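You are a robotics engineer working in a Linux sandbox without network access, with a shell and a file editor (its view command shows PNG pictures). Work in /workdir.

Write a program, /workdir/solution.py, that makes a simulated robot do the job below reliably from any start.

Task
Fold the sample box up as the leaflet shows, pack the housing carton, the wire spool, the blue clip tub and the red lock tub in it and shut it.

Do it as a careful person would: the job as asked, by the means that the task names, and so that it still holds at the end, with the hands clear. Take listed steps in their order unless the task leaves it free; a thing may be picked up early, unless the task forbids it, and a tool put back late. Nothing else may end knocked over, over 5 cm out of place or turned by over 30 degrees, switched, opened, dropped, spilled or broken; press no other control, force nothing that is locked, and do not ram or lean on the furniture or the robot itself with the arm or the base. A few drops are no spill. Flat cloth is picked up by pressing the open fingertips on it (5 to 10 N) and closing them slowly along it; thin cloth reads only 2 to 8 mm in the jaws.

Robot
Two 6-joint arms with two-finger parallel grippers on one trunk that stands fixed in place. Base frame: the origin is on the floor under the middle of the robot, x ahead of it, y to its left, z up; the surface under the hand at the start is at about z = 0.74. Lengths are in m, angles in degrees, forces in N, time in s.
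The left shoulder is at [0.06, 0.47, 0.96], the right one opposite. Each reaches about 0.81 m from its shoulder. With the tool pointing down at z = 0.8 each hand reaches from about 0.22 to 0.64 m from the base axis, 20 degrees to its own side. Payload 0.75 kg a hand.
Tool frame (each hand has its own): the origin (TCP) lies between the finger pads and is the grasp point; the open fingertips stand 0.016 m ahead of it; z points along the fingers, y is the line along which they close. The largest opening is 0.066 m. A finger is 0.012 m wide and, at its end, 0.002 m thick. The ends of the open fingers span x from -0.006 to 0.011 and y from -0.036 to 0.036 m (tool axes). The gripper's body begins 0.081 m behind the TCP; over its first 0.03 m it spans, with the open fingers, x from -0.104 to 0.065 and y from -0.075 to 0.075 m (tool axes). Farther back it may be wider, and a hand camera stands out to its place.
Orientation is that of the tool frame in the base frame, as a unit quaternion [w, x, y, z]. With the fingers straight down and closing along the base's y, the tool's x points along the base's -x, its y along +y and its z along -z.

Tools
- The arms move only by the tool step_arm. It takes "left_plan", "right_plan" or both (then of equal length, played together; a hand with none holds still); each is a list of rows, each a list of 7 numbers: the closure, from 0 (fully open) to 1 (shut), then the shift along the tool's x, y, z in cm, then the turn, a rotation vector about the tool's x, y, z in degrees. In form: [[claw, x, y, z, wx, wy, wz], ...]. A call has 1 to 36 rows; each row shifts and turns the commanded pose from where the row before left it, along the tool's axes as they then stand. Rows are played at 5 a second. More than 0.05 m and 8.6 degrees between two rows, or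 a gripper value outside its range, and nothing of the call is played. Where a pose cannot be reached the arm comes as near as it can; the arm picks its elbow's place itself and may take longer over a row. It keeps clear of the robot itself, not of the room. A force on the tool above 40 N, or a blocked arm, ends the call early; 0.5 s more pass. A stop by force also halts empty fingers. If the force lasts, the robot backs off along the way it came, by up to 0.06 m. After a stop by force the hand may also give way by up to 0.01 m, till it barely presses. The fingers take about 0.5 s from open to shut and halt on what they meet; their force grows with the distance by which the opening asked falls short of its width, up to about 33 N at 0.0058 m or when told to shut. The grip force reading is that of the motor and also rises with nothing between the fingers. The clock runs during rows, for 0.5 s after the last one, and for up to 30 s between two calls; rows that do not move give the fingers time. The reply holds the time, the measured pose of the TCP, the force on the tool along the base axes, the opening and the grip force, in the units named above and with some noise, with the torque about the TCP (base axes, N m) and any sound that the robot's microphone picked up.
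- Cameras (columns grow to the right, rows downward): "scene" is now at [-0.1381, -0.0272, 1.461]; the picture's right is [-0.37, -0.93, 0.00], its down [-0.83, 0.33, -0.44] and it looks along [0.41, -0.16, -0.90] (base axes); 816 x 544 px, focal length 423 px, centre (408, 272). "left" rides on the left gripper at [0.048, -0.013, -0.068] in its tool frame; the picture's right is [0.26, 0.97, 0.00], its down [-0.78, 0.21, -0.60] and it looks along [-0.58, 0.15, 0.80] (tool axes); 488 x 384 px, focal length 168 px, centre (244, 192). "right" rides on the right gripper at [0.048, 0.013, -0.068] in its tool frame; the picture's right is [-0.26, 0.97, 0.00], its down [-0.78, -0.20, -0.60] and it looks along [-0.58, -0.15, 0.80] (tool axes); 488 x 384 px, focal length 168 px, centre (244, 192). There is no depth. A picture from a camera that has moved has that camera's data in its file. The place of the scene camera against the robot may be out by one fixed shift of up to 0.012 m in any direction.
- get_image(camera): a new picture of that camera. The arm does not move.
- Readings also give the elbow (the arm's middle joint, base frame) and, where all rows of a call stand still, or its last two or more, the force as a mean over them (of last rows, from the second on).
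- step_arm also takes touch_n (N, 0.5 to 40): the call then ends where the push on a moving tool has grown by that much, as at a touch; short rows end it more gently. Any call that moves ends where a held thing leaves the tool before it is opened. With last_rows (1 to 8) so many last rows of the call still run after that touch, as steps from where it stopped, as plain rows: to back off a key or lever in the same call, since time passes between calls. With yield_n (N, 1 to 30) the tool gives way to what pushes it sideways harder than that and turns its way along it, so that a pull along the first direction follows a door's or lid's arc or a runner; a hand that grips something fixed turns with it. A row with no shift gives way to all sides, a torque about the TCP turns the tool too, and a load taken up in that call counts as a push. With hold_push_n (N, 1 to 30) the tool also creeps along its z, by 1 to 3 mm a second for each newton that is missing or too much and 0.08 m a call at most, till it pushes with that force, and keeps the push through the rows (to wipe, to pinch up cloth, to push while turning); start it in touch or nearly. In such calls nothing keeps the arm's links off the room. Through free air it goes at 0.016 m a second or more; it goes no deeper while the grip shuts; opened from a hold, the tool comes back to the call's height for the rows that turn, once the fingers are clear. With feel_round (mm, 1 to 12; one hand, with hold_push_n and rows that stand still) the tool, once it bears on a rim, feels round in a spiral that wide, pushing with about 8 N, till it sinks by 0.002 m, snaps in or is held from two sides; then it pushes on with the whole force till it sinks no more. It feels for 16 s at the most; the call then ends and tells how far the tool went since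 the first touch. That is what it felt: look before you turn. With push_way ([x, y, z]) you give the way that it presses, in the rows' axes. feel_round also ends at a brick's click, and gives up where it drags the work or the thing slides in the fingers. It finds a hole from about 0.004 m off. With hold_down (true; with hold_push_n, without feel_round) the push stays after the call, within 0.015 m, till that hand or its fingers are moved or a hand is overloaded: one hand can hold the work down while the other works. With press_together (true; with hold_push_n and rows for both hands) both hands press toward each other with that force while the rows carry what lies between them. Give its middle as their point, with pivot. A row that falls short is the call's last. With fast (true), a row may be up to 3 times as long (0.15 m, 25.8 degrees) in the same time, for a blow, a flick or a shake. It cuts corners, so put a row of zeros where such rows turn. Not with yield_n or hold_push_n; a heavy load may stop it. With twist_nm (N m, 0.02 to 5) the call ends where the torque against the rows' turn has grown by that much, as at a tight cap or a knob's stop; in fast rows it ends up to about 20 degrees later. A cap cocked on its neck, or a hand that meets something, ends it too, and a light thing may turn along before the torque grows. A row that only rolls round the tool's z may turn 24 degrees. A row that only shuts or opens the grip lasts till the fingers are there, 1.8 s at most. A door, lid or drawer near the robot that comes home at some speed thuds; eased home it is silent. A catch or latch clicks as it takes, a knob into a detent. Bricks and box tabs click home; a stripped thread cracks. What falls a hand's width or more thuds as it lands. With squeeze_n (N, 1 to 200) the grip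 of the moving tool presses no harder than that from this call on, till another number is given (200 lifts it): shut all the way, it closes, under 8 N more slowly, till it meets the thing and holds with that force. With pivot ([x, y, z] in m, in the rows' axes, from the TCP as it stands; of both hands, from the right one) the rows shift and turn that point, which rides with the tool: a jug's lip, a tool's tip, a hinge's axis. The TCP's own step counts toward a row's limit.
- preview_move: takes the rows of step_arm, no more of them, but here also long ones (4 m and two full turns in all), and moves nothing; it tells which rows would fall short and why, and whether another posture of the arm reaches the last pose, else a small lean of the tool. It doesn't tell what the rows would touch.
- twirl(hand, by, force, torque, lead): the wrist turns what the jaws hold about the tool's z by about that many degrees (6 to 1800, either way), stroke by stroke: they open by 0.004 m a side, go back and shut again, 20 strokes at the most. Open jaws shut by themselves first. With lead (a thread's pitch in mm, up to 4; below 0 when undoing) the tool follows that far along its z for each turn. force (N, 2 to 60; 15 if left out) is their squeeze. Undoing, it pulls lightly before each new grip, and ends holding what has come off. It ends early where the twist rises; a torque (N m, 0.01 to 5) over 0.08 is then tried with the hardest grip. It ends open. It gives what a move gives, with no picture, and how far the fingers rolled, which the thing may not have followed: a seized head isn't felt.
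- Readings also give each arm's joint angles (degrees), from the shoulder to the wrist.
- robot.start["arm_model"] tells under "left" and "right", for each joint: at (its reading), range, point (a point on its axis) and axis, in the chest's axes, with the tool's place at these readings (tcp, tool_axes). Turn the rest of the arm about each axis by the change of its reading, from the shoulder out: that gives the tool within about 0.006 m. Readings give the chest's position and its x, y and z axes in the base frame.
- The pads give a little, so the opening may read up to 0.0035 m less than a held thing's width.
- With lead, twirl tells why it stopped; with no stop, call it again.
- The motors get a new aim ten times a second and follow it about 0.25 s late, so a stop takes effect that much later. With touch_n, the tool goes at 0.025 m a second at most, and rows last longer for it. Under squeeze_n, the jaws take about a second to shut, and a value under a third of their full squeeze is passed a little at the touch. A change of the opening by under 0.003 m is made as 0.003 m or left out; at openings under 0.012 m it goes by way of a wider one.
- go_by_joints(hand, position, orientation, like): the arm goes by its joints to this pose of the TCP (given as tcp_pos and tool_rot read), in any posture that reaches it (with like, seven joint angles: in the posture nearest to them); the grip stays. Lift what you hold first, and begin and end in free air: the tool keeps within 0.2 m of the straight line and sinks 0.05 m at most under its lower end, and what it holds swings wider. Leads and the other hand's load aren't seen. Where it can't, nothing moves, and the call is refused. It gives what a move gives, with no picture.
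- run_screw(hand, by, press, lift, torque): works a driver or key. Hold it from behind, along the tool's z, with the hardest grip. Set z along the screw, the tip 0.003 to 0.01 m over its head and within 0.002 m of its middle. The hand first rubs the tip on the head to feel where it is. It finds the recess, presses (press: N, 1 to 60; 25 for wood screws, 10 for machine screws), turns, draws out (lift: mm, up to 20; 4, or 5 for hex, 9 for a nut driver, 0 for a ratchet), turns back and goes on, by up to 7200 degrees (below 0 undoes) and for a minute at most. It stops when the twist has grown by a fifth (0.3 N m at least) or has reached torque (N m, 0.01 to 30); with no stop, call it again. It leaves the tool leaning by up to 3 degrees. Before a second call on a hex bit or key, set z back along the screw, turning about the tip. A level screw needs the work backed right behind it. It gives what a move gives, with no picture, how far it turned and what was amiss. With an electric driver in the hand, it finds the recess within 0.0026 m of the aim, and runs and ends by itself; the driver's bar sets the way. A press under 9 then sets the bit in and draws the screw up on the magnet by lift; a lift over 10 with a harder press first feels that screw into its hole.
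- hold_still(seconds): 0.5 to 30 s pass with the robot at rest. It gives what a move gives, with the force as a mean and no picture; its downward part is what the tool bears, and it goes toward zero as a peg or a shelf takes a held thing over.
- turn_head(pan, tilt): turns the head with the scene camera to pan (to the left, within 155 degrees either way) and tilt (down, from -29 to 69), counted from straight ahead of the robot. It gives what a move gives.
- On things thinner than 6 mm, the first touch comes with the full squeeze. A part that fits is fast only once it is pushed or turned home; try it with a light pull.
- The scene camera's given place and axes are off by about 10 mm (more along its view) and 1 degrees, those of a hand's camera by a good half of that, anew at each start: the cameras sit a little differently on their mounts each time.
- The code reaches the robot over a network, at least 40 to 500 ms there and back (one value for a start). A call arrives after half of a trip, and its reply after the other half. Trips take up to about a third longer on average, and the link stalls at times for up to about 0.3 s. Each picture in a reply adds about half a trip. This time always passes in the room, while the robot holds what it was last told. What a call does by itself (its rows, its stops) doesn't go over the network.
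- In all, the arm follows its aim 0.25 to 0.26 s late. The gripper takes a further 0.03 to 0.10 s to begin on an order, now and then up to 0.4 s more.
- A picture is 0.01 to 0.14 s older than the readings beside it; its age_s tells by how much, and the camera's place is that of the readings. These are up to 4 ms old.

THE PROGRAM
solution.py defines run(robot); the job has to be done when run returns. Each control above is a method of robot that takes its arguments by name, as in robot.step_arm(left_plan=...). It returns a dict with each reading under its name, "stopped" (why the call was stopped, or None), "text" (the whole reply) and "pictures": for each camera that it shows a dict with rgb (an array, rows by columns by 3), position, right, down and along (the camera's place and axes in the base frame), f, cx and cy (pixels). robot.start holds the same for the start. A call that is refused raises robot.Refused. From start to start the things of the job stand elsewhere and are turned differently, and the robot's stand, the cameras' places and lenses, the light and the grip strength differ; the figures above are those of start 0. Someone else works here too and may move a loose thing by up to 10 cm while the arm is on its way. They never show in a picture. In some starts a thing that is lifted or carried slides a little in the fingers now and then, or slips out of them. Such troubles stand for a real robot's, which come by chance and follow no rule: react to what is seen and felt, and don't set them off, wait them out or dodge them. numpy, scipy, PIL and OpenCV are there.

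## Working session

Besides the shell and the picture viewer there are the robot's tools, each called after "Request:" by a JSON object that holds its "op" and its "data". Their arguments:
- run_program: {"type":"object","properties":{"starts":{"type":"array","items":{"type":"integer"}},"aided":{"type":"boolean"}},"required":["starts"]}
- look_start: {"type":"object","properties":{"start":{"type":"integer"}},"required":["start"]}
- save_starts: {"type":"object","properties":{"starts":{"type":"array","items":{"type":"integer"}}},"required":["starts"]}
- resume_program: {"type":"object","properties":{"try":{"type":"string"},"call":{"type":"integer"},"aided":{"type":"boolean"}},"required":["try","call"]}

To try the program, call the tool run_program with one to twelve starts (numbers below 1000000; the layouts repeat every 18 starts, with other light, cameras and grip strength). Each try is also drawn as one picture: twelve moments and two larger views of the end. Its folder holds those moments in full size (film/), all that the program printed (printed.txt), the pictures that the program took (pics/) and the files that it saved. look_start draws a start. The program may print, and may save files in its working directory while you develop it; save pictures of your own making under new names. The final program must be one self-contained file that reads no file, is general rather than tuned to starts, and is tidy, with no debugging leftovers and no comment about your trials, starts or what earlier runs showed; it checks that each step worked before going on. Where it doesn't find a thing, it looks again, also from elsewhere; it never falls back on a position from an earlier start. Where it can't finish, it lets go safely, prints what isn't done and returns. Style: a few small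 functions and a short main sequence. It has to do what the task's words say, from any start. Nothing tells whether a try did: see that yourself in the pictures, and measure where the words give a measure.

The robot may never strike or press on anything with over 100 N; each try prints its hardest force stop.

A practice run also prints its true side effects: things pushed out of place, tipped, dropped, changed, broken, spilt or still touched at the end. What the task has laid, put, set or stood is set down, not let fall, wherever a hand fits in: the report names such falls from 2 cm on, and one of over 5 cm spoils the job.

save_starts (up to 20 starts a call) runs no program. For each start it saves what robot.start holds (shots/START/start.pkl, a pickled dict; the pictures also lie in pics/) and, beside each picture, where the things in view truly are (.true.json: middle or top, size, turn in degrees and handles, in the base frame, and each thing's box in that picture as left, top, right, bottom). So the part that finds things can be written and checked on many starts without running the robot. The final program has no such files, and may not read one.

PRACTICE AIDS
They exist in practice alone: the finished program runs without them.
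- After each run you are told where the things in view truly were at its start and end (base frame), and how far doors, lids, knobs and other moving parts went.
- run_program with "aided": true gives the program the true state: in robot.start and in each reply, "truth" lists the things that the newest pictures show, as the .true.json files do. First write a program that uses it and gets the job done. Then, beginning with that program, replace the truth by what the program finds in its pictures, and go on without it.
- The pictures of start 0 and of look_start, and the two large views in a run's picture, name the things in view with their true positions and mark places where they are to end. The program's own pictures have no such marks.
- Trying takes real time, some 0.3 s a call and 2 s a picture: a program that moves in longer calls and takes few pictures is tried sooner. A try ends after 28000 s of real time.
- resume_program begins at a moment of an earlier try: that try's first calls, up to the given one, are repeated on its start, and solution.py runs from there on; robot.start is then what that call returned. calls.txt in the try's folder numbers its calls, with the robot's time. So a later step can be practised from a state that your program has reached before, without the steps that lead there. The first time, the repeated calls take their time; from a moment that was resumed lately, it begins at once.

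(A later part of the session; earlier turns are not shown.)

```bash
cd /workdir/src; cat d_see.py d2_find.py e_look.py
```

```text
# ---------------------------------------------------------------- seeing

Fit = namedtuple("Fit", "model cover support")
Shot = namedtuple("Shot", "arm joints seen pivot weight stay")


def sample(image, pixels):
    return cv2.remap(image, *np.moveaxis(pixels, -1, 0).astype("f4"), cv2.INTER_LINEAR,
                     borderMode=cv2.BORDER_REPLICATE)


class Picture:
    """A picture, its camera's pose, and maps of where it shows card and robot."""

    def __init__(self, data, pose, gains=1.0):
        self.pose, self.focal = pose, data["f"]
        self.centre = np.array([data["cx"], data["cy"]]) - 0.5
        self.rgb = cv2.GaussianBlur((data["rgb"] * gains).astype("f4"), (0, 0), 0.6)
        smooth = cv2.GaussianBlur(self.rgb, (0, 0), 1)
        red, green, blue = smooth.transpose(2, 0, 1)
        total = smooth.sum(2) + 15
        warm, ruddy = (red - blue) / total, (red - green) / total
        card = (warm > 0.09) & (warm < 0.32) & (ruddy > 0.03) & (ruddy < 0.15) & (total > 110)
        black = ((smooth.max(2) < 62) & (red - blue < 20)).astype("u1")
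        patch = np.ones((7, 7), "u1")
        self.robot = cv2.dilate(cv2.morphologyEx(black, cv2.MORPH_OPEN, patch), patch).astype("f4")
        self.card = card.astype("f4")
        self.tan = np.maximum(self.rgb[..., 0] - self.rgb[..., 2], 0) + 0.15 * self.rgb[..., 1]
        self.rough = cv2.morphologyEx(np.log(self.rgb + 15), cv2.MORPH_GRADIENT, np.ones((3, 3))).max(2)

    def project(self, points):
        local = apply(inv(self.pose), points)
        return self.focal * local[..., :2] / np.maximum(local[..., 2:], 1e-3) + self.centre

    def shows(self, pixels):
        return ((pixels > 2) & (pixels < 2 * self.centre - 2)).all(-1)

    def card_edge(self, lines):
        """How sharply card ends at each place along lines of pixels."""
        tan = sample(self.tan, lines)
        drop = tan[:, 4:-8] - tan[:, 8:-4]
        good = (sample(self.card, lines[:, :-12]) > 0.5) & (drop > 0.15 * (tan[:, 4:-8] + 10))
        return drop, good & (sample(self.robot, lines[:, 6:-6]) < 0.1)

    def finger_edge(self, lines):
        light = sample(self.rgb.max(2), lines)
        rise = light[:, 8:-4] - light[:, 4:-8]
        return rise, (light[:, :-12].clip(62) == 62) & (rise > 15)

    def match(self, edges, detector, reach):
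        """For the edge points in view: the way across each, and how far off the edge is seen."""
        pixels = self.project(edges.points)
        view = self.shows(pixels)
        if detector == self.card_edge and view.any():
            view[view] = sample(self.robot, pixels[view, None])[:, 0] < 0.1
        edges, pixels = Edges(*(v[view] for v in edges)), pixels[view]
        if not view.any():
            return edges, pixels, np.zeros(0)
        along = self.project(edges.points + 0.1 * edges.along) - pixels
        across = unit(np.c_[along[:, 1], -along[:, 0]])
        out = self.project(edges.points + 0.1 * edges.outward) - pixels
        across *= np.sign((across * out).sum(1))[:, None]
        steps = np.arange(-reach - 3, reach + 3.1, 0.5)
        lines = pixels[:, None] + steps[:, None] * across[:, None]
        strength, good = detector(lines)
        steps = steps[6:-6]
        score = strength * (good & self.shows(lines[:, 6:-6])) * np.exp(-0.75 * (steps / reach) ** 2)
        rows, peak = np.arange(len(pixels)), score.argmax(1)
        best = peak.clip(1, len(steps) - 2)
        a, b, c = (strength[rows, best + k] for k in (-1, 0, 1))
        offset = steps[best] + 0.5 * np.clip(0.5 * (a - c) / np.minimum(a - 2 * b + c, -1e-6), -1, 1)
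        offset += 0.4 * (detector == self.card_edge)
        return edges, across, np.where((peak == best) & (score[rows, peak] > 0), offset, np.nan)

    def fit(self, model, spread, pivot, detector, reaches=(16, 10, 6, 4, 3, 2)):
        """Shift, turn and bend a model, within its spread, till its edges lie on those seen."""
        eye, prior = self.pose[:3, 3], np.diag(np.maximum(spread, 1e-3) ** -2.0)
        total = np.zeros(len(spread))
        for reach in reaches:
            edges, across, offset = self.match(model.edges(eye), detector, reach)
            found, offset = np.isfinite(offset), np.nan_to_num(offset)
            local = apply(inv(self.pose), edges.points)
            slope = np.c_[across, -(across * local[:, :2]).sum(1) / local[:, 2]]
            slope = (slope * self.focal / local[:, 2:]) @ self.pose[:3, :3].T
            jac = np.c_[slope, np.radians(np.cross(edges.points - pivot, slope)),
                        np.einsum("nki,ni->nk", edges.motion, slope)]
            change = np.zeros(len(spread))
            for scale in np.maximum(0.5, 0.5 * reach * 0.8 ** np.arange(8)):
                error = offset - jac @ change
                weight = found / (1 + (error / scale) ** 2) ** 2 / max(scale, 1.5) ** 2
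                information = jac.T @ (jac * weight[:, None]) + prior
                change = np.linalg.solve(information, jac.T @ (weight * offset) - prior @ total)
            model, total = model.nudged(change, pivot), total + change
        near = (found & (np.abs(offset - jac @ change) < 1))[edges.free]
        return Fit(model, np.linalg.inv(information), near.sum() / (len(near) + 8))

    def evidence(self, box):
        """How well a box's cut edges fall on places where the picture is not plain."""
        points = box.rims()[~BORDERS[3][:, 0]]
        pixels = self.project(points)[:, None]
        seen = (self.shows(pixels) & (sample(self.robot, pixels) < 0.1))[:, 0]
        seen &= ~box.covers(self.pose[:3, 3], points + 3 * unit(self.pose[:3, 3] - points)).any(0)
        return seen @ (np.minimum(sample(self.rough, pixels)[:, 0] / 0.3, 1) - 0.55)

    def top_view(self, image, points):
        """An image's values at a grid of points, and whether each point is in the picture."""
        pixels = self.project(points)
        return sample(image, pixels), self.shows(pixels)


def grid(middle, half, cell):
    """Points on a level patch; rows run along x, columns along y."""
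    rows, columns = (np.broadcast_to(half, 2) // cell).astype(int)
    x, y = cell * np.mgrid[-rows:rows + 1, -columns:columns + 1]
    return np.dstack([x, y, 0 * x]) + np.asarray(middle, float)


def matches(image, stamp):
    return cv2.filter2D(image.astype("f4"), -1, stamp.astype("f4"), borderType=cv2.BORDER_CONSTANT)


def colour_gains(data):
    """Gains that make the table a middle grey in this camera."""
    picture = Picture(data, camera_pose(data))
    colours, view = picture.top_view(picture.rgb, grid((390, -75, TABLE), (110, 525), 5))
    colours = colours[view]
    light = np.percentile(colours.sum(1), 80)
    colours = colours[colours.sum(1) > 0.35 * light]
    colours = colours[np.argsort(colours[:, 0] / (colours[:, 2] + 1))]
    grey = colours[len(colours) // 16:len(colours) // 4].mean(0)
    return grey.mean() / grey * 370 / light


class Fingers:
    """The outline of the open fingertips, as the hand's camera sees it."""

    OUTLINE = [(15.8, 41, -14), (8.6, 32.9, 15.8), (-1.8, 33.1, 16), (-7.5, 33.1, -14)]

    def __init__(self, pose):
        self.pose = pose

    def nudged(self, change, pivot):
        return Fingers(nudge(change, pivot) @ self.pose)

    def edges(self, eye):
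        points, along = (np.r_[v, v * (1, -1, 1)] for v in dots(self.OUTLINE, 2))
        middle = np.c_[np.full(len(points), 4), 35 * np.sign(points[:, 1]), np.zeros(len(points))]
        rot = self.pose[:3, :3]
        return Edges(apply(self.pose, points), unit(points - middle) @ rot.T, along @ rot.T,
                     np.zeros((len(points), 0, 3)), np.ones(len(points), bool))


def explain(arms, shots, stays):
    """Find the joint offsets and camera mounts that explain the shots of the lying box.

    stays: the box's rough pose for each time that it lay still; returns the true ones.
    """
    spread = np.r_[[2, 2, 2, 3, 3, 6, 6, 6, 6, 0.7, 0.7, 0.7] * 2, [15, 15, 3] * len(stays)]

    def unpack(x):
        offsets = {arm: np.radians(x[12 * i:12 * i + 6]) for i, arm in enumerate(arms)}
        mounts = {arm: arm.given_mount @ nudge(x[12 * i + 6:12 * i + 12])
                  for i, arm in enumerate(arms)}
        boxes = [stay @ shift(dx, dy) @ turn(Z, yaw)
                 for stay, (dx, dy, yaw) in zip(stays, x[24:].reshape(-1, 3))]
        return offsets, mounts, boxes

    def errors(x):
        offsets, mounts, boxes = unpack(x)
        parts = [x / spread]
        for shot in shots:
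            eye = mounts[shot.arm]
            if shot.stay is not None:
                tool = shot.arm.forward(shot.joints + offsets[shot.arm])[0]
                eye = inv(boxes[shot.stay]) @ tool @ eye
            parts.append(shot.weight @ twist_of(inv(shot.seen) @ eye, shot.pivot))
        return np.concatenate(parts)

    offsets, mounts, boxes = unpack(least_squares(errors, 0 * spread, loss="soft_l1", f_scale=3).x)
    for arm in arms:
        arm.offset, arm.mount = offsets[arm], mounts[arm]
        arm.aim = arm.forward(arm.wanted + arm.offset)[0]
    return boxes


def shot_of(arm, picture, fit, pivot, slack, stay):
    """What a fit tells about the camera's pose against the model, in the camera's axes."""
    rot = np.kron(np.eye(2), picture.pose[:3, :3])
    cover = rot.T @ fit.cover[:6, :6] @ rot + np.diag(np.repeat(slack, 3) ** 2)
    return Shot(arm, arm.joints, inv(fit.model.pose) @ picture.pose, apply(inv(picture.pose), pivot),
                np.linalg.inv(np.linalg.cholesky(cover)), stay)


# ---------------------------------------------------------------- finding things

BENCH = shift(450, 0, TABLE)
CELL = 5
PLAN = grid(BENCH[:3, 3], (300, 550), CELL)
HEIGHT = 22.0
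# Each part: half its length and width, the radius of its corners, its rim's and its core's colour.
PARTS = {
    "housing carton": ((27, 19), 0, "pale", "pale"),
    "wire spool": ((22, 22), 22, "dark", "yellow"),
    "blue clip tub": ((22, 22), 22, "blue", "pale"),
    "red lock tub": ((22, 22), 22, "red", "pale"),
}


def shadow(box, points, eye):
    """Which points of a grid the box hides from an eye."""
    return box.covers(eye, points.reshape(-1, 3) - Z).any(0).reshape(points.shape[:2])


def find_box(picture, box, radius, turned, cell=6):
    """The box's rough pose within a distance and an angle of where it is thought to be."""
    middle = np.r_[box.pose[:2, 3], TABLE]
    points, patch = grid(middle, radius + 380, cell), grid(middle, 380, cell)
    shown, view = picture.top_view((2 * picture.card - 1) * (1 - picture.robot), points)
    allowed, best = np.linalg.norm(points - middle, axis=2) < radius, (0, None)
    for yaw in sweep(-turned, turned, 4):
        stamp = shadow(Box(box.pose @ turn(Z, yaw), box.angles), patch, picture.pose[:3, 3])
        score = allowed * matches(shown * view, stamp / stamp.sum())
        if score.max() > best[0]:
            place = points.reshape(-1, 3)[score.argmax()]
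            best = score.max(), lying(*place[:2], rotvec(box.pose)[2] + yaw)
    return Box(best[1], box.angles) if best[0] > 0.1 else box


def colours(rgb, view, cell):
    """Where a top view has each of the parts' colours."""
    red, green, blue = rgb.transpose(2, 0, 1)
    total, white = rgb.sum(2) + 15, rgb.min(2).clip(0, 255).astype("u1")
    usual = np.median(white[view & (rgb.max(2) > 62)])
    ground = cv2.medianBlur(np.where(view & (rgb.max(2) > 62), white, usual).astype("u1"),
                            int(110 / cell) | 1)
    unlettered = cv2.morphologyEx(white, cv2.MORPH_CLOSE, np.ones((int(8 / cell) | 1,) * 2))
    return {"pale": unlettered > 1.2 * ground, "dark": rgb.max(2) < 0.65 * ground,
            "yellow": np.minimum(red, green) - blue > 0.2 * total,
            "blue": blue - red > 0.15 * total, "red": red - np.maximum(green, blue) > 0.17 * total}


def outside(name, yaw, points):
    """How far points lie outside the outline of a part at the origin."""
    half, corner = PARTS[name][:2]
    beyond = np.abs(apply(turn(Z, -yaw), points)[..., :2]) - half + corner
    return np.linalg.norm(beyond.clip(0), axis=-1) + beyond.max(-1).clip(max=0) - corner


def match_part(picture, name, near, half, cell, yaws):
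    """The best place for a part's rim, core and surroundings in a top view, and its score."""
    rim_colour, core_colour = PARTS[name][2:]
    top = near[:3, 3] + HEIGHT * Z
    points, patch = grid(top, np.add(half, 50), cell), grid((0, 0, 0), 60, cell)
    rgb, view = picture.top_view(picture.rgb, points)
    if not (view & (rgb.max(2) > 62)).any():
        return 0.0, near
    has, ray, best = colours(rgb, view, cell), picture.pose[:3, 3] - top, (0.0, near)
    core = outside(name, 0, patch) < -12
    cored = np.minimum(2 * matches(has[core_colour] & view, core / core.sum()), 1)
    for yaw in yaws:
        swept = [outside(name, yaw, patch - t * ray / ray[2]) for t in np.linspace(0, HEIGHT, 5)]
        rim, band = np.abs(swept[0] + 3) < 3, np.abs(np.min(swept, 0) - 4) < 4
        score = cored * matches(has[rim_colour] & view, rim / rim.sum() - band / band.sum())
        if score.max() > best[0]:
            place = points.reshape(-1, 3)[score.argmax()] - HEIGHT * Z
            best = score.max(), shift(*place) @ turn(Z, yaw)
    return best


def find_part(picture, name, near, half):
    """A part's pose, if it is seen on the level of a given pose and within `half` of it."""
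    score, pose = 0.0, near
    for span, cell, step in [(half, 3, 15), (16, 1.5, 3)]:
        yaws = [0] if PARTS[name][1] else range(0, 180, step)
        score, pose = match_part(picture, name, pose, span, cell, yaws)
    return pose if score > (0.45 if PARTS[name][1] else 0.65) else None


def clearance(taken):
    """How far each place on PLAN lies from the nearest one taken."""
    return CELL * cv2.distanceTransform((~taken).astype("u1"), cv2.DIST_L2, 5)


def bare_table(picture, things):
    """Where on PLAN the table is seen bare: the plain grey patch that lies round these things."""
    rgb, view = picture.top_view(picture.rgb, PLAN)
    light = np.log(rgb.sum(2) + 15)
    grey = (np.ptp(rgb, axis=2) < 0.16 * rgb.max(2)) & (light > np.log(150))
    even = cv2.morphologyEx(light, cv2.MORPH_GRADIENT, np.ones((3, 3))) < 0.16
    plain = cv2.morphologyEx((view & grey & even).astype("u1"), cv2.MORPH_OPEN, np.ones((3, 3)))
    labels = cv2.connectedComponents(plain)[1]
    return labels == np.bincount(labels[things], labels[things] > 0).argmax()


# ---------------------------------------------------------------- looking about

# Views for calibration: target on the blank, lean away from and across the arm, roll, distance.
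VIEWS = [(0, 30, 15, 0, 0, 170), (-60, 60, 25, 20, 100, 120), (50, 70, 5, -25, -110, 120),
         (-50, -90, 0, -20, 40, 110), (40, 110, 35, 0, -50, 100), (30, -70, 10, 15, 150, 110)]


def pointing(way, camera):
    """Tool axes with the fingers along one direction and the camera towards another."""
    side = unit(np.cross(way, camera))
    return pose_of(np.c_[np.cross(side, way), side, way], 0)


def viewpoint(arm, target, away, across, roll, span):
    """A pose from which the hand's camera sees the target, as far as the arm reaches."""
    out = unit((target - arm.shoulder) * (1, 1, 0))
    way = unit(out * sin(away) + np.cross(Z, out) * sin(across) - Z * cos(away))
    place = target - way * span
    beyond = distance(place - 150 * way, arm.shoulder) - 520
    if beyond > 0:
        place = place - beyond * out + Z * min(beyond / 3, 60)
        way = unit(way + 0.6 * min(beyond / 150, 1) * out)
    return shift(*place) @ pointing(way, -out) @ turn(Z, roll)


def best_fit(picture, boxes, spread, pivot, reach):
    """Fit each box; the first is preferred unless the picture speaks for another."""
    fits = [picture.fit(box, spread, pivot, picture.card_edge, (reach, 16, 10, 6, 4, 3, 2))
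            for box in boxes]
    return max(fits, key=lambda fit: picture.evidence(fit.model) + 4 * (fit is fits[0]))


def gauge(picture, box, creases):
    """The box with these creases folded as far as the picture shows."""
    for name in creases * 2:
        boxes = [box] + [box.bent(**{name: angle}) for angle in range(0, 97, 4)]
        box = max(boxes, key=lambda other: picture.evidence(other) + 3 * (other is boxes[0]))
    return box


class Looker(Body):
    """Knows where the box and the parts are."""

    def __init__(self, robot, start):
        super().__init__(robot, start)
        self.gains = {name: colour_gains(data) for name, data in start["pictures"].items()}
        self.shots, self.stays, self.fingers, self.brightest = [], [], {}, {}
        self.box, self.parts, self.packed = Box(lying(400, -150, 0)), {}, set()
        self.scene_error = np.eye(4)

    def picture(self, arm):
        data = self.robot.get_image(camera=arm.name)["pictures"][arm.name]
        arm.joints = arm.refine(arm.joints, camera_pose(data) @ inv(arm.given_mount))
        return Picture(data, arm.pose @ arm.mount, self.gains[arm.name])

    def overview(self):
        self.park()
        data = self.robot.get_image(camera="scene")["pictures"]["scene"]
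        return Picture(data, inv(self.scene_error) @ camera_pose(data), self.gains["scene"])

    def lookouts(self):
        """Pictures of the whole bench, from one place after the other."""
        yield self.overview()
        for arm in self.arms:
            self.jump(arm, viewpoint(arm, np.r_[380, arm.shoulder[1] / 4, TABLE], 0, 0, 0, 260))
            picture = self.picture(arm)
            self.park(arm)
            yield picture

    def spread(self, slid, tilt, unsure=()):
        return np.r_[slid, slid, 3 * tilt, tilt, tilt, slid / 3,
                     [8 if name in unsure else 2 if self.box.angles[name] > 3 else 0.2
                      for name in HINGES]]

    def search(self, picture, radius=160, turned=32, tilt=0.4):
        """The box as a picture of the whole bench shows it."""
        rough = find_box(picture, Box(levelled(self.box.pose), self.box.angles), radius, turned)
        fit = best_fit(picture, [rough], self.spread(10, tilt), picture.pose[:3, 3], 16)
        self.note_fit(None, picture, fit)
        return fit

    def take_stock(self):
        """Find the box and the loose parts; a part that is hidden stays where it was last seen."""
        found = False
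        for picture in self.lookouts():
            if not found:
                fit = self.search(picture)
                found = fit.support > 0.45
                self.box = Box(levelled(fit.model.pose), self.box.angles) if found else self.box
            for name in PARTS.keys() - self.packed:
                area = (self.parts[name], 130) if name in self.parts else (BENCH, (240, 480))
                pose = find_part(picture, name, *area)
                if pose is not None:
                    self.parts[name] = pose
            if found and len(self.parts) == len(PARTS):
                return picture
        raise Trouble(f"not to be seen: {', '.join(PARTS.keys() - self.parts) or 'the box'}")

    def calibrate(self, views):
        """Look at the lying box from several postures and learn the arms' and cameras' errors."""
        before = self.search(self.overview(), *((160, 32) if self.stays else (350, 180)), 1.2)
        need(before.support > 0.45, "the box is not to be seen")
        self.box = Box(levelled(before.model.pose), self.box.angles)
        self.stays.append(self.box.pose)
        earlier = list(self.shots)
        for arm in self.right, self.left:
            for x, y, *view in views:
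                with suppress(Trouble):
                    self.jump(arm, viewpoint(arm, apply(self.box.pose, (x, y, 0)), *view))
                    self.shoot(arm)
            self.park(arm)
        picture = self.overview()
        after = best_fit(picture, [before.model], self.spread(2, 0.2), picture.pose[:3, 3], 16)
        if after.support < 0.45 or strides(inv(before.model.pose) @ after.model.pose, 3, 1) > 1:
            self.shots = earlier
            self.adjust()
            raise Trouble("the box moved while it was looked at")
        for arm in self.arms:
            need(sum(shot.arm is arm for shot in self.shots) > 2, f"the {arm.name} camera saw too little")
            self.find_fingers(arm)
        self.adjust()
        self.scene_error = self.scene_error @ after.model.pose @ inv(self.box.pose)

    def shoot(self, arm):
        """Add a picture of the box to the calibration."""
        picture, pivot = self.picture(arm), arm.pose[:3, 3]
        brightest = self.brightest.setdefault(arm, picture)
        brightest.rgb = np.maximum(brightest.rgb, picture.rgb)
        known = sum(shot.arm is arm for shot in self.shots) > 2
        boxes = [self.box] if known else [self.box, find_box(picture, self.box, 70, 12)]
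        spread = np.r_[np.repeat([4, 1.5] if known else [12, 4], 3), self.spread(0, 0)[6:]]
        fit = best_fit(picture, boxes, spread, pivot, 24)
        self.note_fit(arm, picture, fit)
        if fit.support > 0.4:
            self.shots.append(shot_of(arm, picture, fit, pivot, (0.5, 0.17), len(self.stays) - 1))
            self.adjust()

    def find_fingers(self, arm):
        """Place the hand's camera against its open fingers, which stay dark in all its pictures."""
        if arm not in self.fingers:
            picture = self.brightest[arm]
            picture.pose = arm.mount
            fit = picture.fit(Fingers(np.eye(4)), np.repeat([4, 0.7], 3), 0 * Z, picture.finger_edge)
            self.note_fit(arm, picture, fit)
            self.fingers[arm] = shot_of(arm, picture, fit, 0 * Z, (0.2, 0.1), None)

    def adjust(self):
        self.stays = explain(self.arms, self.shots + list(self.fingers.values()), self.stays)
        self.box = Box(self.stays[-1], self.box.angles)

    def note_fit(self, *a):
        pass

    def glance(self, arm, slid=6, **guesses):
        """Update the box if the hand's picture shows it well; guesses: other likely angles."""
        picture, box = self.picture(arm), Box(levelled(self.box.pose), self.box.angles)
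        ways = product(*[(box.angles[name], *others) for name, others in guesses.items()])
        boxes = [box.bent(**dict(zip(guesses, angles))) for angles in ways]
        fit = best_fit(picture, boxes, self.spread(slid, 0.4, guesses), arm.pose[:3, 3], 4 * slid)
        self.note_fit(arm, picture, fit)
        if fit.support > 0.35:
            self.box = fit.model
        return fit.support > 0.35

    def see(self, arm, slid=6, **guesses):
        need(self.glance(arm, slid, **guesses), "the box is not where it should be")

    def hover(self, arm, y):
        self.jump(arm, self.box.pose @ shift(-70, y, 200) @ turn(Z, 90) @ tip())

    def inspect(self, arm, y, **guesses):
        """See the box from well above its near side."""
        self.hover(arm, y)
        self.see(arm, **guesses)
```

```bash
cd /workdir/src; cat g_fold.py
```

```text
# ---------------------------------------------------------------- folding

WINGS = ["far wing", "near wing"]


def pinching(panel, reach, along=0.0, camera=1, slant=0.0):
    """The hand taking a panel by its faces, its fingertips `reach` from the hinge."""
    return panel @ shift(reach, along) @ turn(Z, slant) @ turn(Y, 90) @ tip(camera)


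def length_of(name):
    return max(x for x, _ in PANELS[name][3])


def sprung(angle):
    """Where a crease comes to rest after a fold to this angle."""
    return max(0.0, 0.56 * (angle - 9))


def between(start, end, count):
    return np.linspace(start, end, count + 1)[1:]


class Folder(Packer):
    """Makes the folds."""

    def expect(self, names, angle):
        self.box = self.box.bent(**dict.fromkeys(names, angle))

    def holds(self, arm, layers=1):
        need(CARD * layers - 2.3 < arm.opening < 1.5 + 3.6 * layers, f"the {arm.name} hand lost the card")

    def grasp(self, arm, grip, layers=1):
        """Pinch a standing panel; grip gives the hand's pose for the box as last seen."""
        self.jump(arm, grip() @ shift(z=-75))
        self.move(arm, Step(grip() @ shift(z=-60), 40))
        self.glance(arm, 4)
        self.move(arm, Step(grip() @ shift(z=-30)), Step(grip(), pace=10), Step(gap=0, rows=4),
                  Step(rows=2))
        self.holds(arm, layers)

    def roll(self, arm, held, start, most, end, rows=25, push=None):
        """Roll a pinched panel over, keep it there so that the crease sets, and bring it back."""
        self.move(arm, *[Step(held(angle), push=push) for angle in sweep(start, most)], Step(rows=rows))
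        self.holds(arm)
        self.move(arm, *[Step(held(angle)) for angle in sweep(most, end)], Step(push=0))

    def hold_side(self, arm, name, along):
        def held(camera):
            return pinching(self.box.frame(name, 88), 24, along, camera)

        camera = arm.easiest({c: [held(c)] for c in (1, -1)})
        self.grasp(arm, lambda: held(camera))

    def carry(self, arm, goal):
        """Move the box that the hand holds."""
        end = goal @ inv(levelled(self.box.pose)) @ arm.aim
        self.move(arm, Step(shift(z=2) @ end, pace=12), Step(end))
        self.box = Box(goal, self.box.angles)

    def slide(self, goal):
        """Press the open fingertips on the blank and drag it."""
        arm = self.right
        spots = [shift(0, y, CARD / 2) @ turn(Z, 90) @ tip() for y in (-45, -200)]
        spot = next((spot for spot in spots if arm.margin(
            [shift(z=90) @ self.box.pose @ spot, self.box.pose @ spot, goal @ spot]) > 7), None)
        need(spot is not None, "the box is out of reach")
        self.jump(arm, shift(z=90) @ self.box.pose @ spot)
        self.move(arm, Step(shift(z=70) @ self.box.pose @ spot, OPEN))
        self.see(arm)
        self.move(arm, Step(self.box.pose @ spot, pace=12), Step(push=9, rows=3),
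                  Step(goal @ spot, pace=10), Step(rows=2), Step(push=0, rows=2),
                  Step(shift(z=90) @ goal @ spot))
        self.box = Box(goal, self.box.angles)

    def bring(self, goal):
        """Get the box to where the next folds are made; the flat blank can't be turned."""
        walls = [name for name in ("near side", "far side") if self.box.angles[name] > 50]
        for _ in range(4):
            if not walls:
                goal = lying(*goal[:2, 3], rotvec(self.box.pose)[2])
            if strides(inv(goal) @ self.box.pose, 20, 8) < 1:
                return
            if walls:
                self.hold_side(self.right, walls[0], 30 if walls[0] == "near side" else -50)
                self.carry(self.right, goal)
                self.release(self.right)
            else:
                self.slide(goal)
            self.take_stock()
        raise Trouble("the box could not be moved")

    # the side walls

    def flip(self, arm, name, along, camera):
        """Pin the crease with one finger, squeeze the panel's edge with the other, roll it up."""
        rest = self.box.angles[name]
        press, squeeze, rolls = (21, 12, (3, 10, 18, 30)) if rest < 8 else (16, 9, (12, 28, 45))
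        gap = min(OPEN, length_of(name) + 9)

        def hand(x, z, lean, gap):
            crease = self.box.frame(name, 0) @ shift(x, along, z + CARD / 2)
            return crease @ turn(Y, -lean) @ tip(camera, -gap / 2)

        self.move(arm, Step(hand(-2.5, 0, -3.2, gap), gap, pace=9),
                  Step(push=press, on=-camera * gap / 5, rows=2))
        self.move(arm, Step(gap=0), Step(rows=2), squeeze_n=squeeze)
        x, _, z = apply(inv(self.box.frame(name, 0)) @ arm.pose, (0, -camera * arm.opening / 2, 16))
        for lean in rolls:
            self.move(arm, Step(hand(x, z - CARD / 2, lean, arm.opening), push=min(press, 29 - lean / 4),
                                on=-0.45 * camera * arm.opening, rows=3))
            press = max(10, min(press, 29 - lean / 4) + 25 - arm.force)
            if arm.opening < length_of(name) * cos(rest) - 9:
                break
        arm.gap = gap = arm.opening
        self.move(arm, Step(push=4, rows=2),
                  Step(hand(x, 4, lean, gap + 6), gap + 6, push=0, rows=2),
                  Step(hand(x, 8, lean, gap + 16), gap + 16, rows=2),
                  Step(hand(x, 50, 0, gap + 16)), squeeze_n=200)
        self.see(arm, **{name: [sprung(rest + lean + 3)]})

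    def take_wall(self, arm, name, along, camera):
        """Close the jaws on a slightly raised wall, which stands it up; returns the grip's reach."""
        angle, length = self.box.angles[name], length_of(name)
        lean = np.clip(43 - angle, 0, 15)
        edge = self.box.frame(name) @ shift(length, along) @ turn(Y, angle + lean)
        depth = min((length * sin(angle) - 1) / cos(lean), (length - 10) * sin(angle + lean), 26)
        gap = depth * cos(angle + lean) / sin(angle + lean) + 16
        around = edge @ shift(6, 0, -depth) @ tip(camera, gap / 2)
        standing = pinching(self.box.frame(name, 90 - lean), length - 1 - depth, along, camera)
        self.move(arm, Step(around @ shift(z=-35), gap), Step(around, pace=8),
                  Step(standing, 8, rows=7), Step(gap=0, rows=3), Step(rows=2))
        self.holds(arm)
        return apply(inv(self.box.pose) @ arm.pose, (3.4, 0, 16))[2] / cos(lean)

    def fold_side(self, name, along, camera, goal):
        """Work a side wall up from the table, fold it over and take the box on to the goal by it."""
        arm = self.right
        over = self.box.frame(name, 0) @ shift(25, along, 45 + self.box.angles[name] / 3) @ tip(camera)
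        self.jump(arm, shift(z=25) @ over)
        self.move(arm, Step(over, OPEN))
        self.see(arm)
        for _ in range(8):
            if self.box.angles[name] < 26:
                self.flip(arm, name, along, camera)
        need(self.box.angles[name] >= 26, f"the {name} would not come up")
        reach = self.take_wall(arm, name, along, camera)
        self.roll(arm, lambda angle: pinching(self.box.frame(name, angle), reach, along, camera),
                  75, 136, 80, 40, 3)
        self.expect([name], 78)
        self.carry(arm, goal)
        self.release(arm)
        self.see(arm, **{name: [40]})
        need(self.box.angles[name] > 58, f"the {name} does not stay up")

    # the ears

    def pin(self, arm, y, lean=0, force=12):
        """Hold the blank down with the fingertips, the hand leaning to its own side."""
        side = np.sign(arm.shoulder[1])
        down = shift(0, y, CARD / 2) @ turn(X, -lean * side) @ tip(-side)
        self.jump(arm, shift(z=110) @ self.box.pose @ down)
        self.move(arm, Step(shift(z=80) @ self.box.pose @ down, 60))
        self.see(arm)
        self.move(arm, Step(self.box.pose @ down, 0, pace=12), Step(push=force, rows=2))

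    def unpin(self, arm):
        self.move(arm, Step(push=0), Step(shift(z=100) @ arm.aim))

    def fold_ear(self, arm, name):
        """Pinch an ear from above and roll it well past its place."""
        side, up = PANELS[name][0], np.sign(PANELS[name][3][0][1])

        def held(angle, camera):
            panel = self.box.bent(**{side: 87}).frame(name, angle)
            return pinching(panel, 33, 24 * up, camera, 90 * up)

        start = self.box.angles[name]
        camera = arm.easiest({c: [held(a, c) for a in (start, 80, 146)] for c in (1, -1)})
        self.grasp(arm, lambda: held(start, camera))
        self.roll(arm, lambda angle: held(angle, camera), start, 146, 84)
        self.expect([name], 83)
        self.release(arm)
        self.see(arm, **{name: [0, 40]})
        need(self.box.angles[name] > 58, f"the {name} does not stay folded")

    def fold_ears(self, arm, names, helper, y):
        self.pin(helper, y)
        for name in names:
            if self.box.angles[name] < 58:
                self.fold_ear(arm, name)
        self.unpin(helper)

    # the front wall

    def at_front(self, x, z, lean, gap, along=0):
        """The left hand leaning outward, its inner fingertip placed from the front crease."""
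        return self.box.frame("front", 0) @ shift(x, along, z) @ turn(Y, lean) @ tip(1, -gap / 2)

    def pushing(self, front, top, inner, lean, gap, force, along=0):
        """That fingertip pushing on the inner wall, with the three creases at these angles."""
        wall = self.box.bent(front=front, top=top, inner=inner).frame("inner")
        x, _, z = apply(inv(self.box.frame("front", 0)) @ wall, (26, 0, -3))
        return Step(self.at_front(x, z, lean, gap, along), gap, force * wall[:3, 2], pace=7)

    def lift_front(self):
        """Lift the blank by a side, get a finger under the front wall and bend it up."""
        left, right = self.arms
        self.jump(left, self.at_front(130, 90, 42, 0, 35))
        self.hold_side(right, "near side", 30)
        right.way_back = [right.aim]
        self.move_both({right: [Step(shift(z=60) @ right.aim, pace=8)],
                        left: [Step(self.at_front(125, 10, 42, 0, 35), 0, pace=10)]})
        self.move(left, Step(self.at_front(72, 9, 42, 0, 35), pace=8))
        self.move_both({right: [Step(right.way_back[0], rows=8), Step(push=10, rows=2)],
                        left: [Step(rows=3), self.pushing(20, 4, 4, 42, 0, 1, 35)._replace(rows=6)]})
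        self.move(left, *[self.pushing(a, 5, 4, 42, 0, a / 30, 35) for a in (32, 45, 60)], Step(rows=5),
                  Step(self.at_front(105, 35, 42, 0, 35), push=0, pace=12),
                  Step(self.at_front(135, 60, 42, 0)))
        self.release(right)
        self.see(right, front=[30])
        need(self.box.angles["front"] > 14, "the front wall would not come up")

    def roll_front(self):
        """Push the front wall up and roll the inner wall over the ears."""
        left, right = self.arms
        if self.box.angles["top"] + self.box.angles["inner"] > 40:
            return self.move(left, Step(self.at_front(60, 66, 40, 60), 60),
                             Step(self.at_front(-42, 66, 40, 60), pace=8),
                             Step(self.at_front(-39, 52, 33, 50), 50, 2, pace=5))
        self.move(left, Step(self.at_front(115, 20, 40, 0), 0, pace=12), self.pushing(22, 1, 1, 40, 0, 0),
                  *[self.pushing(a, 5, 4, 40, 0, a / 30) for a in (35, 50, 65)])
        self.move(left, *[self.pushing(*way) for way in [
            (80, 6, 5, 40, 30, 3), (90, 12, 8, 40, 38, 3), (90, 30, 12, 40, 38, 4)]])
        for way in [(86, 52, 13, 38, 46, 4), (79, 75, 15, 34, 50, 5), (79, 88, 24, 28, 50, 5),
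                    (74, 58, 10, 34, 52, 0), (77, 80, 18, 30, 50, 3)]:
            self.stroke(left, self.pushing(*way), right)

    def tuck_front(self):
        """Pull the inner wall down, pinch it to the front wall and ease its tabs into their slots."""
        left, right = self.arms
        for *place, gap, down in [(-36.5, 35.5, 25, 42, 5), (-32.5, 25, 12, 36, 7),
                                  (-26.5, 13, 0, 30, 7), (-15.5, 12, 0, 17, 2)]:
            self.stroke(left, Step(self.at_front(*place, gap), gap, down, pace=5), right)
        self.move(left, Step(gap=0, push=0), Step(rows=4), squeeze_n=25)
        self.holds(left, 3)
        self.move(left, Step(self.at_front(-7.5, 9, 0, 8), push=8, rows=4), squeeze_n=10)
        for squeeze in 6, 4, 2.5, 1:
            self.move(left, Step(rows=4), squeeze_n=squeeze)
        self.move(left, Step(gap=24, push=0, rows=6), squeeze_n=200)
        self.release(left, 30)

    def fold_front(self):
        """Fold the double front wall and press its tabs into their slots."""
        left, right = self.arms
        if self.box.angles["front"] < 14:
            self.lift_front()
        if self.box.angles["front"] < 80:
            self.jump(left, self.at_front(135, 80, 42, 0))
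            self.pin(right, -36, 22, 15)
            self.roll_front()
            self.tuck_front()
            self.unpin(right)
            self.park(right)
        else:
            self.hover(left, 20)
        top = self.box.pose @ shift(0, 77, 48.5) @ tip()
        self.move(left, Step(shift(z=25) @ top, 0), Step(top, pace=8), Step(push=18, rows=8),
                  Step(rows=3))
        self.move(left, Step(push=0), Step(shift(z=60) @ top, 60))
        self.expect(["front", "top", "inner"], 90)
        self.inspect(left, 20, front=[50], top=[55], inner=[35])
        need(self.box.angles["front"] > 80, "the front wall did not lock")
        self.expect(["front", "top", "inner", "near side", "far side", "near front ear",
                     "far front ear"], 90)

    # the lid

    def raise_back(self):
        """Tip the tray forward so that the flap can be pinched, and pull the back wall up by it."""
        left, right = self.arms
        level, grip = self.box, left.aim
        edge = level.pose @ shift(0, 83, -CARD / 2)

        def tipped(angle):
            return edge @ turn(X, -angle) @ inv(edge)

        def flap(tilt, back, lid, camera):
            box = Box(tipped(tilt) @ level.pose, level.angles).bent(back=back, lid=lid)
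            return pinching(box.frame("flap"), 16, 0, camera)

        hanging, raised, upright = (35, -6, -3), (0, 50, 4), (0, 88, 14)
        camera = right.easiest({c: [flap(*way, c) for way in (hanging, raised, upright)]
                                for c in (1, -1)})
        left.way_back = [grip]
        self.move(left, *[Step(tipped(angle) @ grip) for angle in sweep(0, 35, 4)])
        self.jump(right, flap(*hanging, camera) @ shift(z=-70))
        self.move(right, Step(flap(*hanging, camera) @ shift(z=-30), OPEN),
                  Step(flap(*hanging, camera), pace=10), Step(gap=0, rows=4), Step(rows=2))
        self.holds(right)
        way = between(hanging, raised, 13)
        self.move_both({left: [Step(tipped(angle) @ grip) for angle, *_ in way] + [Step(push=12, rows=2)],
                        right: [Step(flap(*angles, camera), pace=40) for angles in way]})
        left.way_back = []
        self.move(right, *[Step(flap(*angles, camera)) for angles in between(raised, upright, 11)],
                  Step(rows=10))
        self.holds(right)
        self.move(right, *[Step(flap(*angles, camera)) for angles in between(upright, (0, 42, 8), 11)])
        self.box = self.box.bent(back=40, lid=8)
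        self.release(right, 50)

    def fold_wing(self, name):
        """Pinch a wing from its front end and roll it right over, so that it stays square."""
        arm, up = self.right, np.sign(PANELS[name][3][0][1])
        self.inspect(arm, -150, back=[20, 40])

        def held(angle, camera, **angles):
            return pinching(self.box.bent(**angles).frame(name, angle), 31, 121 * up, camera, 74 * up)

        start = self.box.angles[name]
        camera = arm.easiest({c: [held(start, c), *[held(a, c, back=45) for a in (70, 165, 90)]]
                              for c in (1, -1)})
        self.grasp(arm, lambda: held(start, camera))
        self.roll(arm, lambda angle: held(angle, camera, back=45), start, 165, 95, 40)
        self.move(arm, Step(held(90, camera)))
        self.expect([name], 90)
        self.release(arm, 30)

    def fold_flap(self):
        """Pinch the flap, lay the lid back on the table and roll the flap over."""
        arm = self.right
        self.inspect(arm, -150, back=[20, 40])

        def held(back, lid, flap, camera):
            return pinching(self.box.bent(back=back, lid=lid).frame("flap", flap), 16, 0, camera)

        def resting():
            return [self.box.angles[name] for name in ("back", "lid", "flap")]

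        camera = arm.easiest({c: [held(*resting(), c), held(3, 0, 80, c), held(3, 0, 125, c)]
                              for c in (1, -1)})
        self.grasp(arm, lambda: held(*resting(), camera))
        self.move(arm, *[Step(held(*angles, camera)) for angles in between(resting(), (3, 0, 80), 13)])
        self.roll(arm, lambda angle: held(2, 0, angle, camera), 80, 125, 120, push=3)
        self.move(arm, *[Step(held(*angles, camera)) for angles in between((3, 0, 120), (28, 4, 72), 11)])
        self.box = self.box.bent(back=20, lid=4, flap=72)
        self.release(arm, 40)

    def swing(self, angle):
        """Turn the tray about the left hand's hold on its front wall."""
        self.move(self.left, Step(push=0))
        self.carry(self.left, levelled(self.box.pose) @ nudge([0, 0, 0, 0, 0, angle], (0, 78, 0)))
        self.move(self.left, Step(push=12, rows=2))

    def fold_lid(self):
        """Raise the back wall and fold the lid's wings and flap, the left hand holding the tray."""
        self.inspect(self.left, 20)
        self.grasp(self.left, lambda: self.at_front(-3.4, 20, 0, 0), 3)
        if self.box.angles["back"] < 8:
            self.raise_back()
        self.move(self.left, Step(push=12, rows=2))
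        if self.box.angles["far wing"] < 80:
            self.fold_wing("far wing")
        angle = np.clip((320 - apply(self.box.pose, (-82, -250, 0))[0]) / 5.7, 0, 15)
        self.swing(angle)
        if self.box.angles["near wing"] < 80:
            self.fold_wing("near wing")
        if self.box.angles["flap"] < 55:
            self.fold_flap()
        self.swing(-angle)
        self.inspect(self.right, -150, back=[30], flap=[30], **dict.fromkeys(WINGS, [55]))
        self.release(self.left, 30)
        need(min(self.box.angles[name] for name in WINGS) > 75 and self.box.angles["flap"] > 50,
             "the wings and the flap do not stay folded")

    # shutting

    def poking(self, name, reach, depth, lean, camera=1, **angles):
        """The shut fingers at a panel's outer face, the hand leaning to the box's front."""
        place = apply(self.box.bent(**angles).frame(name), (reach, 0, -depth))
        return pose_of(self.box.pose[:3, :3], place) @ turn(X, -lean) @ turn(Z, 90) @ tip(camera)

    def push_lid(self):
        """The right hand pushes the lid over; the left holds the tray, then guides the flap in."""
        left, right = self.arms

        def behind(back, lid, reach, lean, camera):
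            depth = 2.5 + (154.4 - reach) * np.tan(np.radians(max(0, 102 - lean - back - lid)))
            return self.poking("lid", reach, depth, -lean, camera, back=back, lid=lid)

        def lid(leg):
            return [Step(behind(*place, camera), 0) for place in between(*way[leg:leg + 2], 7)]

        def flap(lid, angle, reach):
            return Step(self.poking("flap", reach, 2.5, 45, back=90, lid=lid, flap=angle), 0, 0, pace=8)

        rest = self.box.angles["lid"]
        way = [(self.box.angles["back"] - 5, rest, 140, 45), (50, rest, 135, 42), (88, 0, 125, 35),
               (90, 20, 100, 30), (90, 44, 55, 22), (90, 68, 55, 20), (90, 79, 55, 20)]
        camera = right.easiest({c: [behind(*place, c) for place in way] for c in (1, -1)})
        anchor, start = self.poking("top", 4, 1.5, 42), behind(*way[0], camera)
        outside = shift(*-45 * self.box.pose[:3, 1]) @ start
        self.jump(left, shift(z=50) @ anchor)
        self.move(left, Step(gap=0), Step(anchor, pace=10), Step(push=14, rows=3))
        self.jump(right, shift(z=90) @ outside)
        self.move(right, Step(outside, 0, pace=12), Step(start, pace=10), *lid(0), *lid(1), *lid(2), *lid(3))
        self.move(left, Step(push=0, rows=2), flap(68, 55, 60))
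        self.move(right, *lid(4))
        self.move(left, flap(68, 50, 24), *[flap(68, angle, 24) for angle in sweep(60, 108)])
        self.move_both({right: lid(5),
                        left: [flap(*place) for place in between((68, 108, 24), (79, 104, 20), 7)]})
        self.move(right, Step(behind(90, 84, 55, 20, camera), push=4, rows=3))
        self.move(left, flap(79, 30, 50))
        self.move(right, Step(behind(90, 88, 55, 20, camera), rows=4), Step(rows=15), Step(push=0),
                  Step(shift(z=15) @ behind(90, 88, 55, 20, camera), pace=3))
        self.unpin(right)
        self.park(right)

    def shut(self):
        """Shut the lid, press it flush with the front wall and see that it stays so."""
        left = self.left
        self.inspect(left, 20)
        if self.box.angles["lid"] < 75:
            self.push_lid()
            self.box = self.box.bent(back=90, lid=88, flap=90)
            self.inspect(left, 20, back=[45], lid=[40, 70])
        need(self.box.angles["lid"] > 75, "the flap did not go in")
        seam = self.box.pose @ shift(0, 70, 48.5) @ turn(Z, 90) @ tip()
        self.move(left, Step(shift(z=45) @ seam, 14), Step(seam, pace=5), Step(push=8, rows=3),
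                  Step(rows=25), Step(push=0), Step(shift(z=15) @ seam, pace=3), Step(shift(z=70) @ seam, 60))
        self.inspect(left, 20, lid=[70])
        need(self.box.angles["lid"] > 82, "the lid does not stay shut")
```

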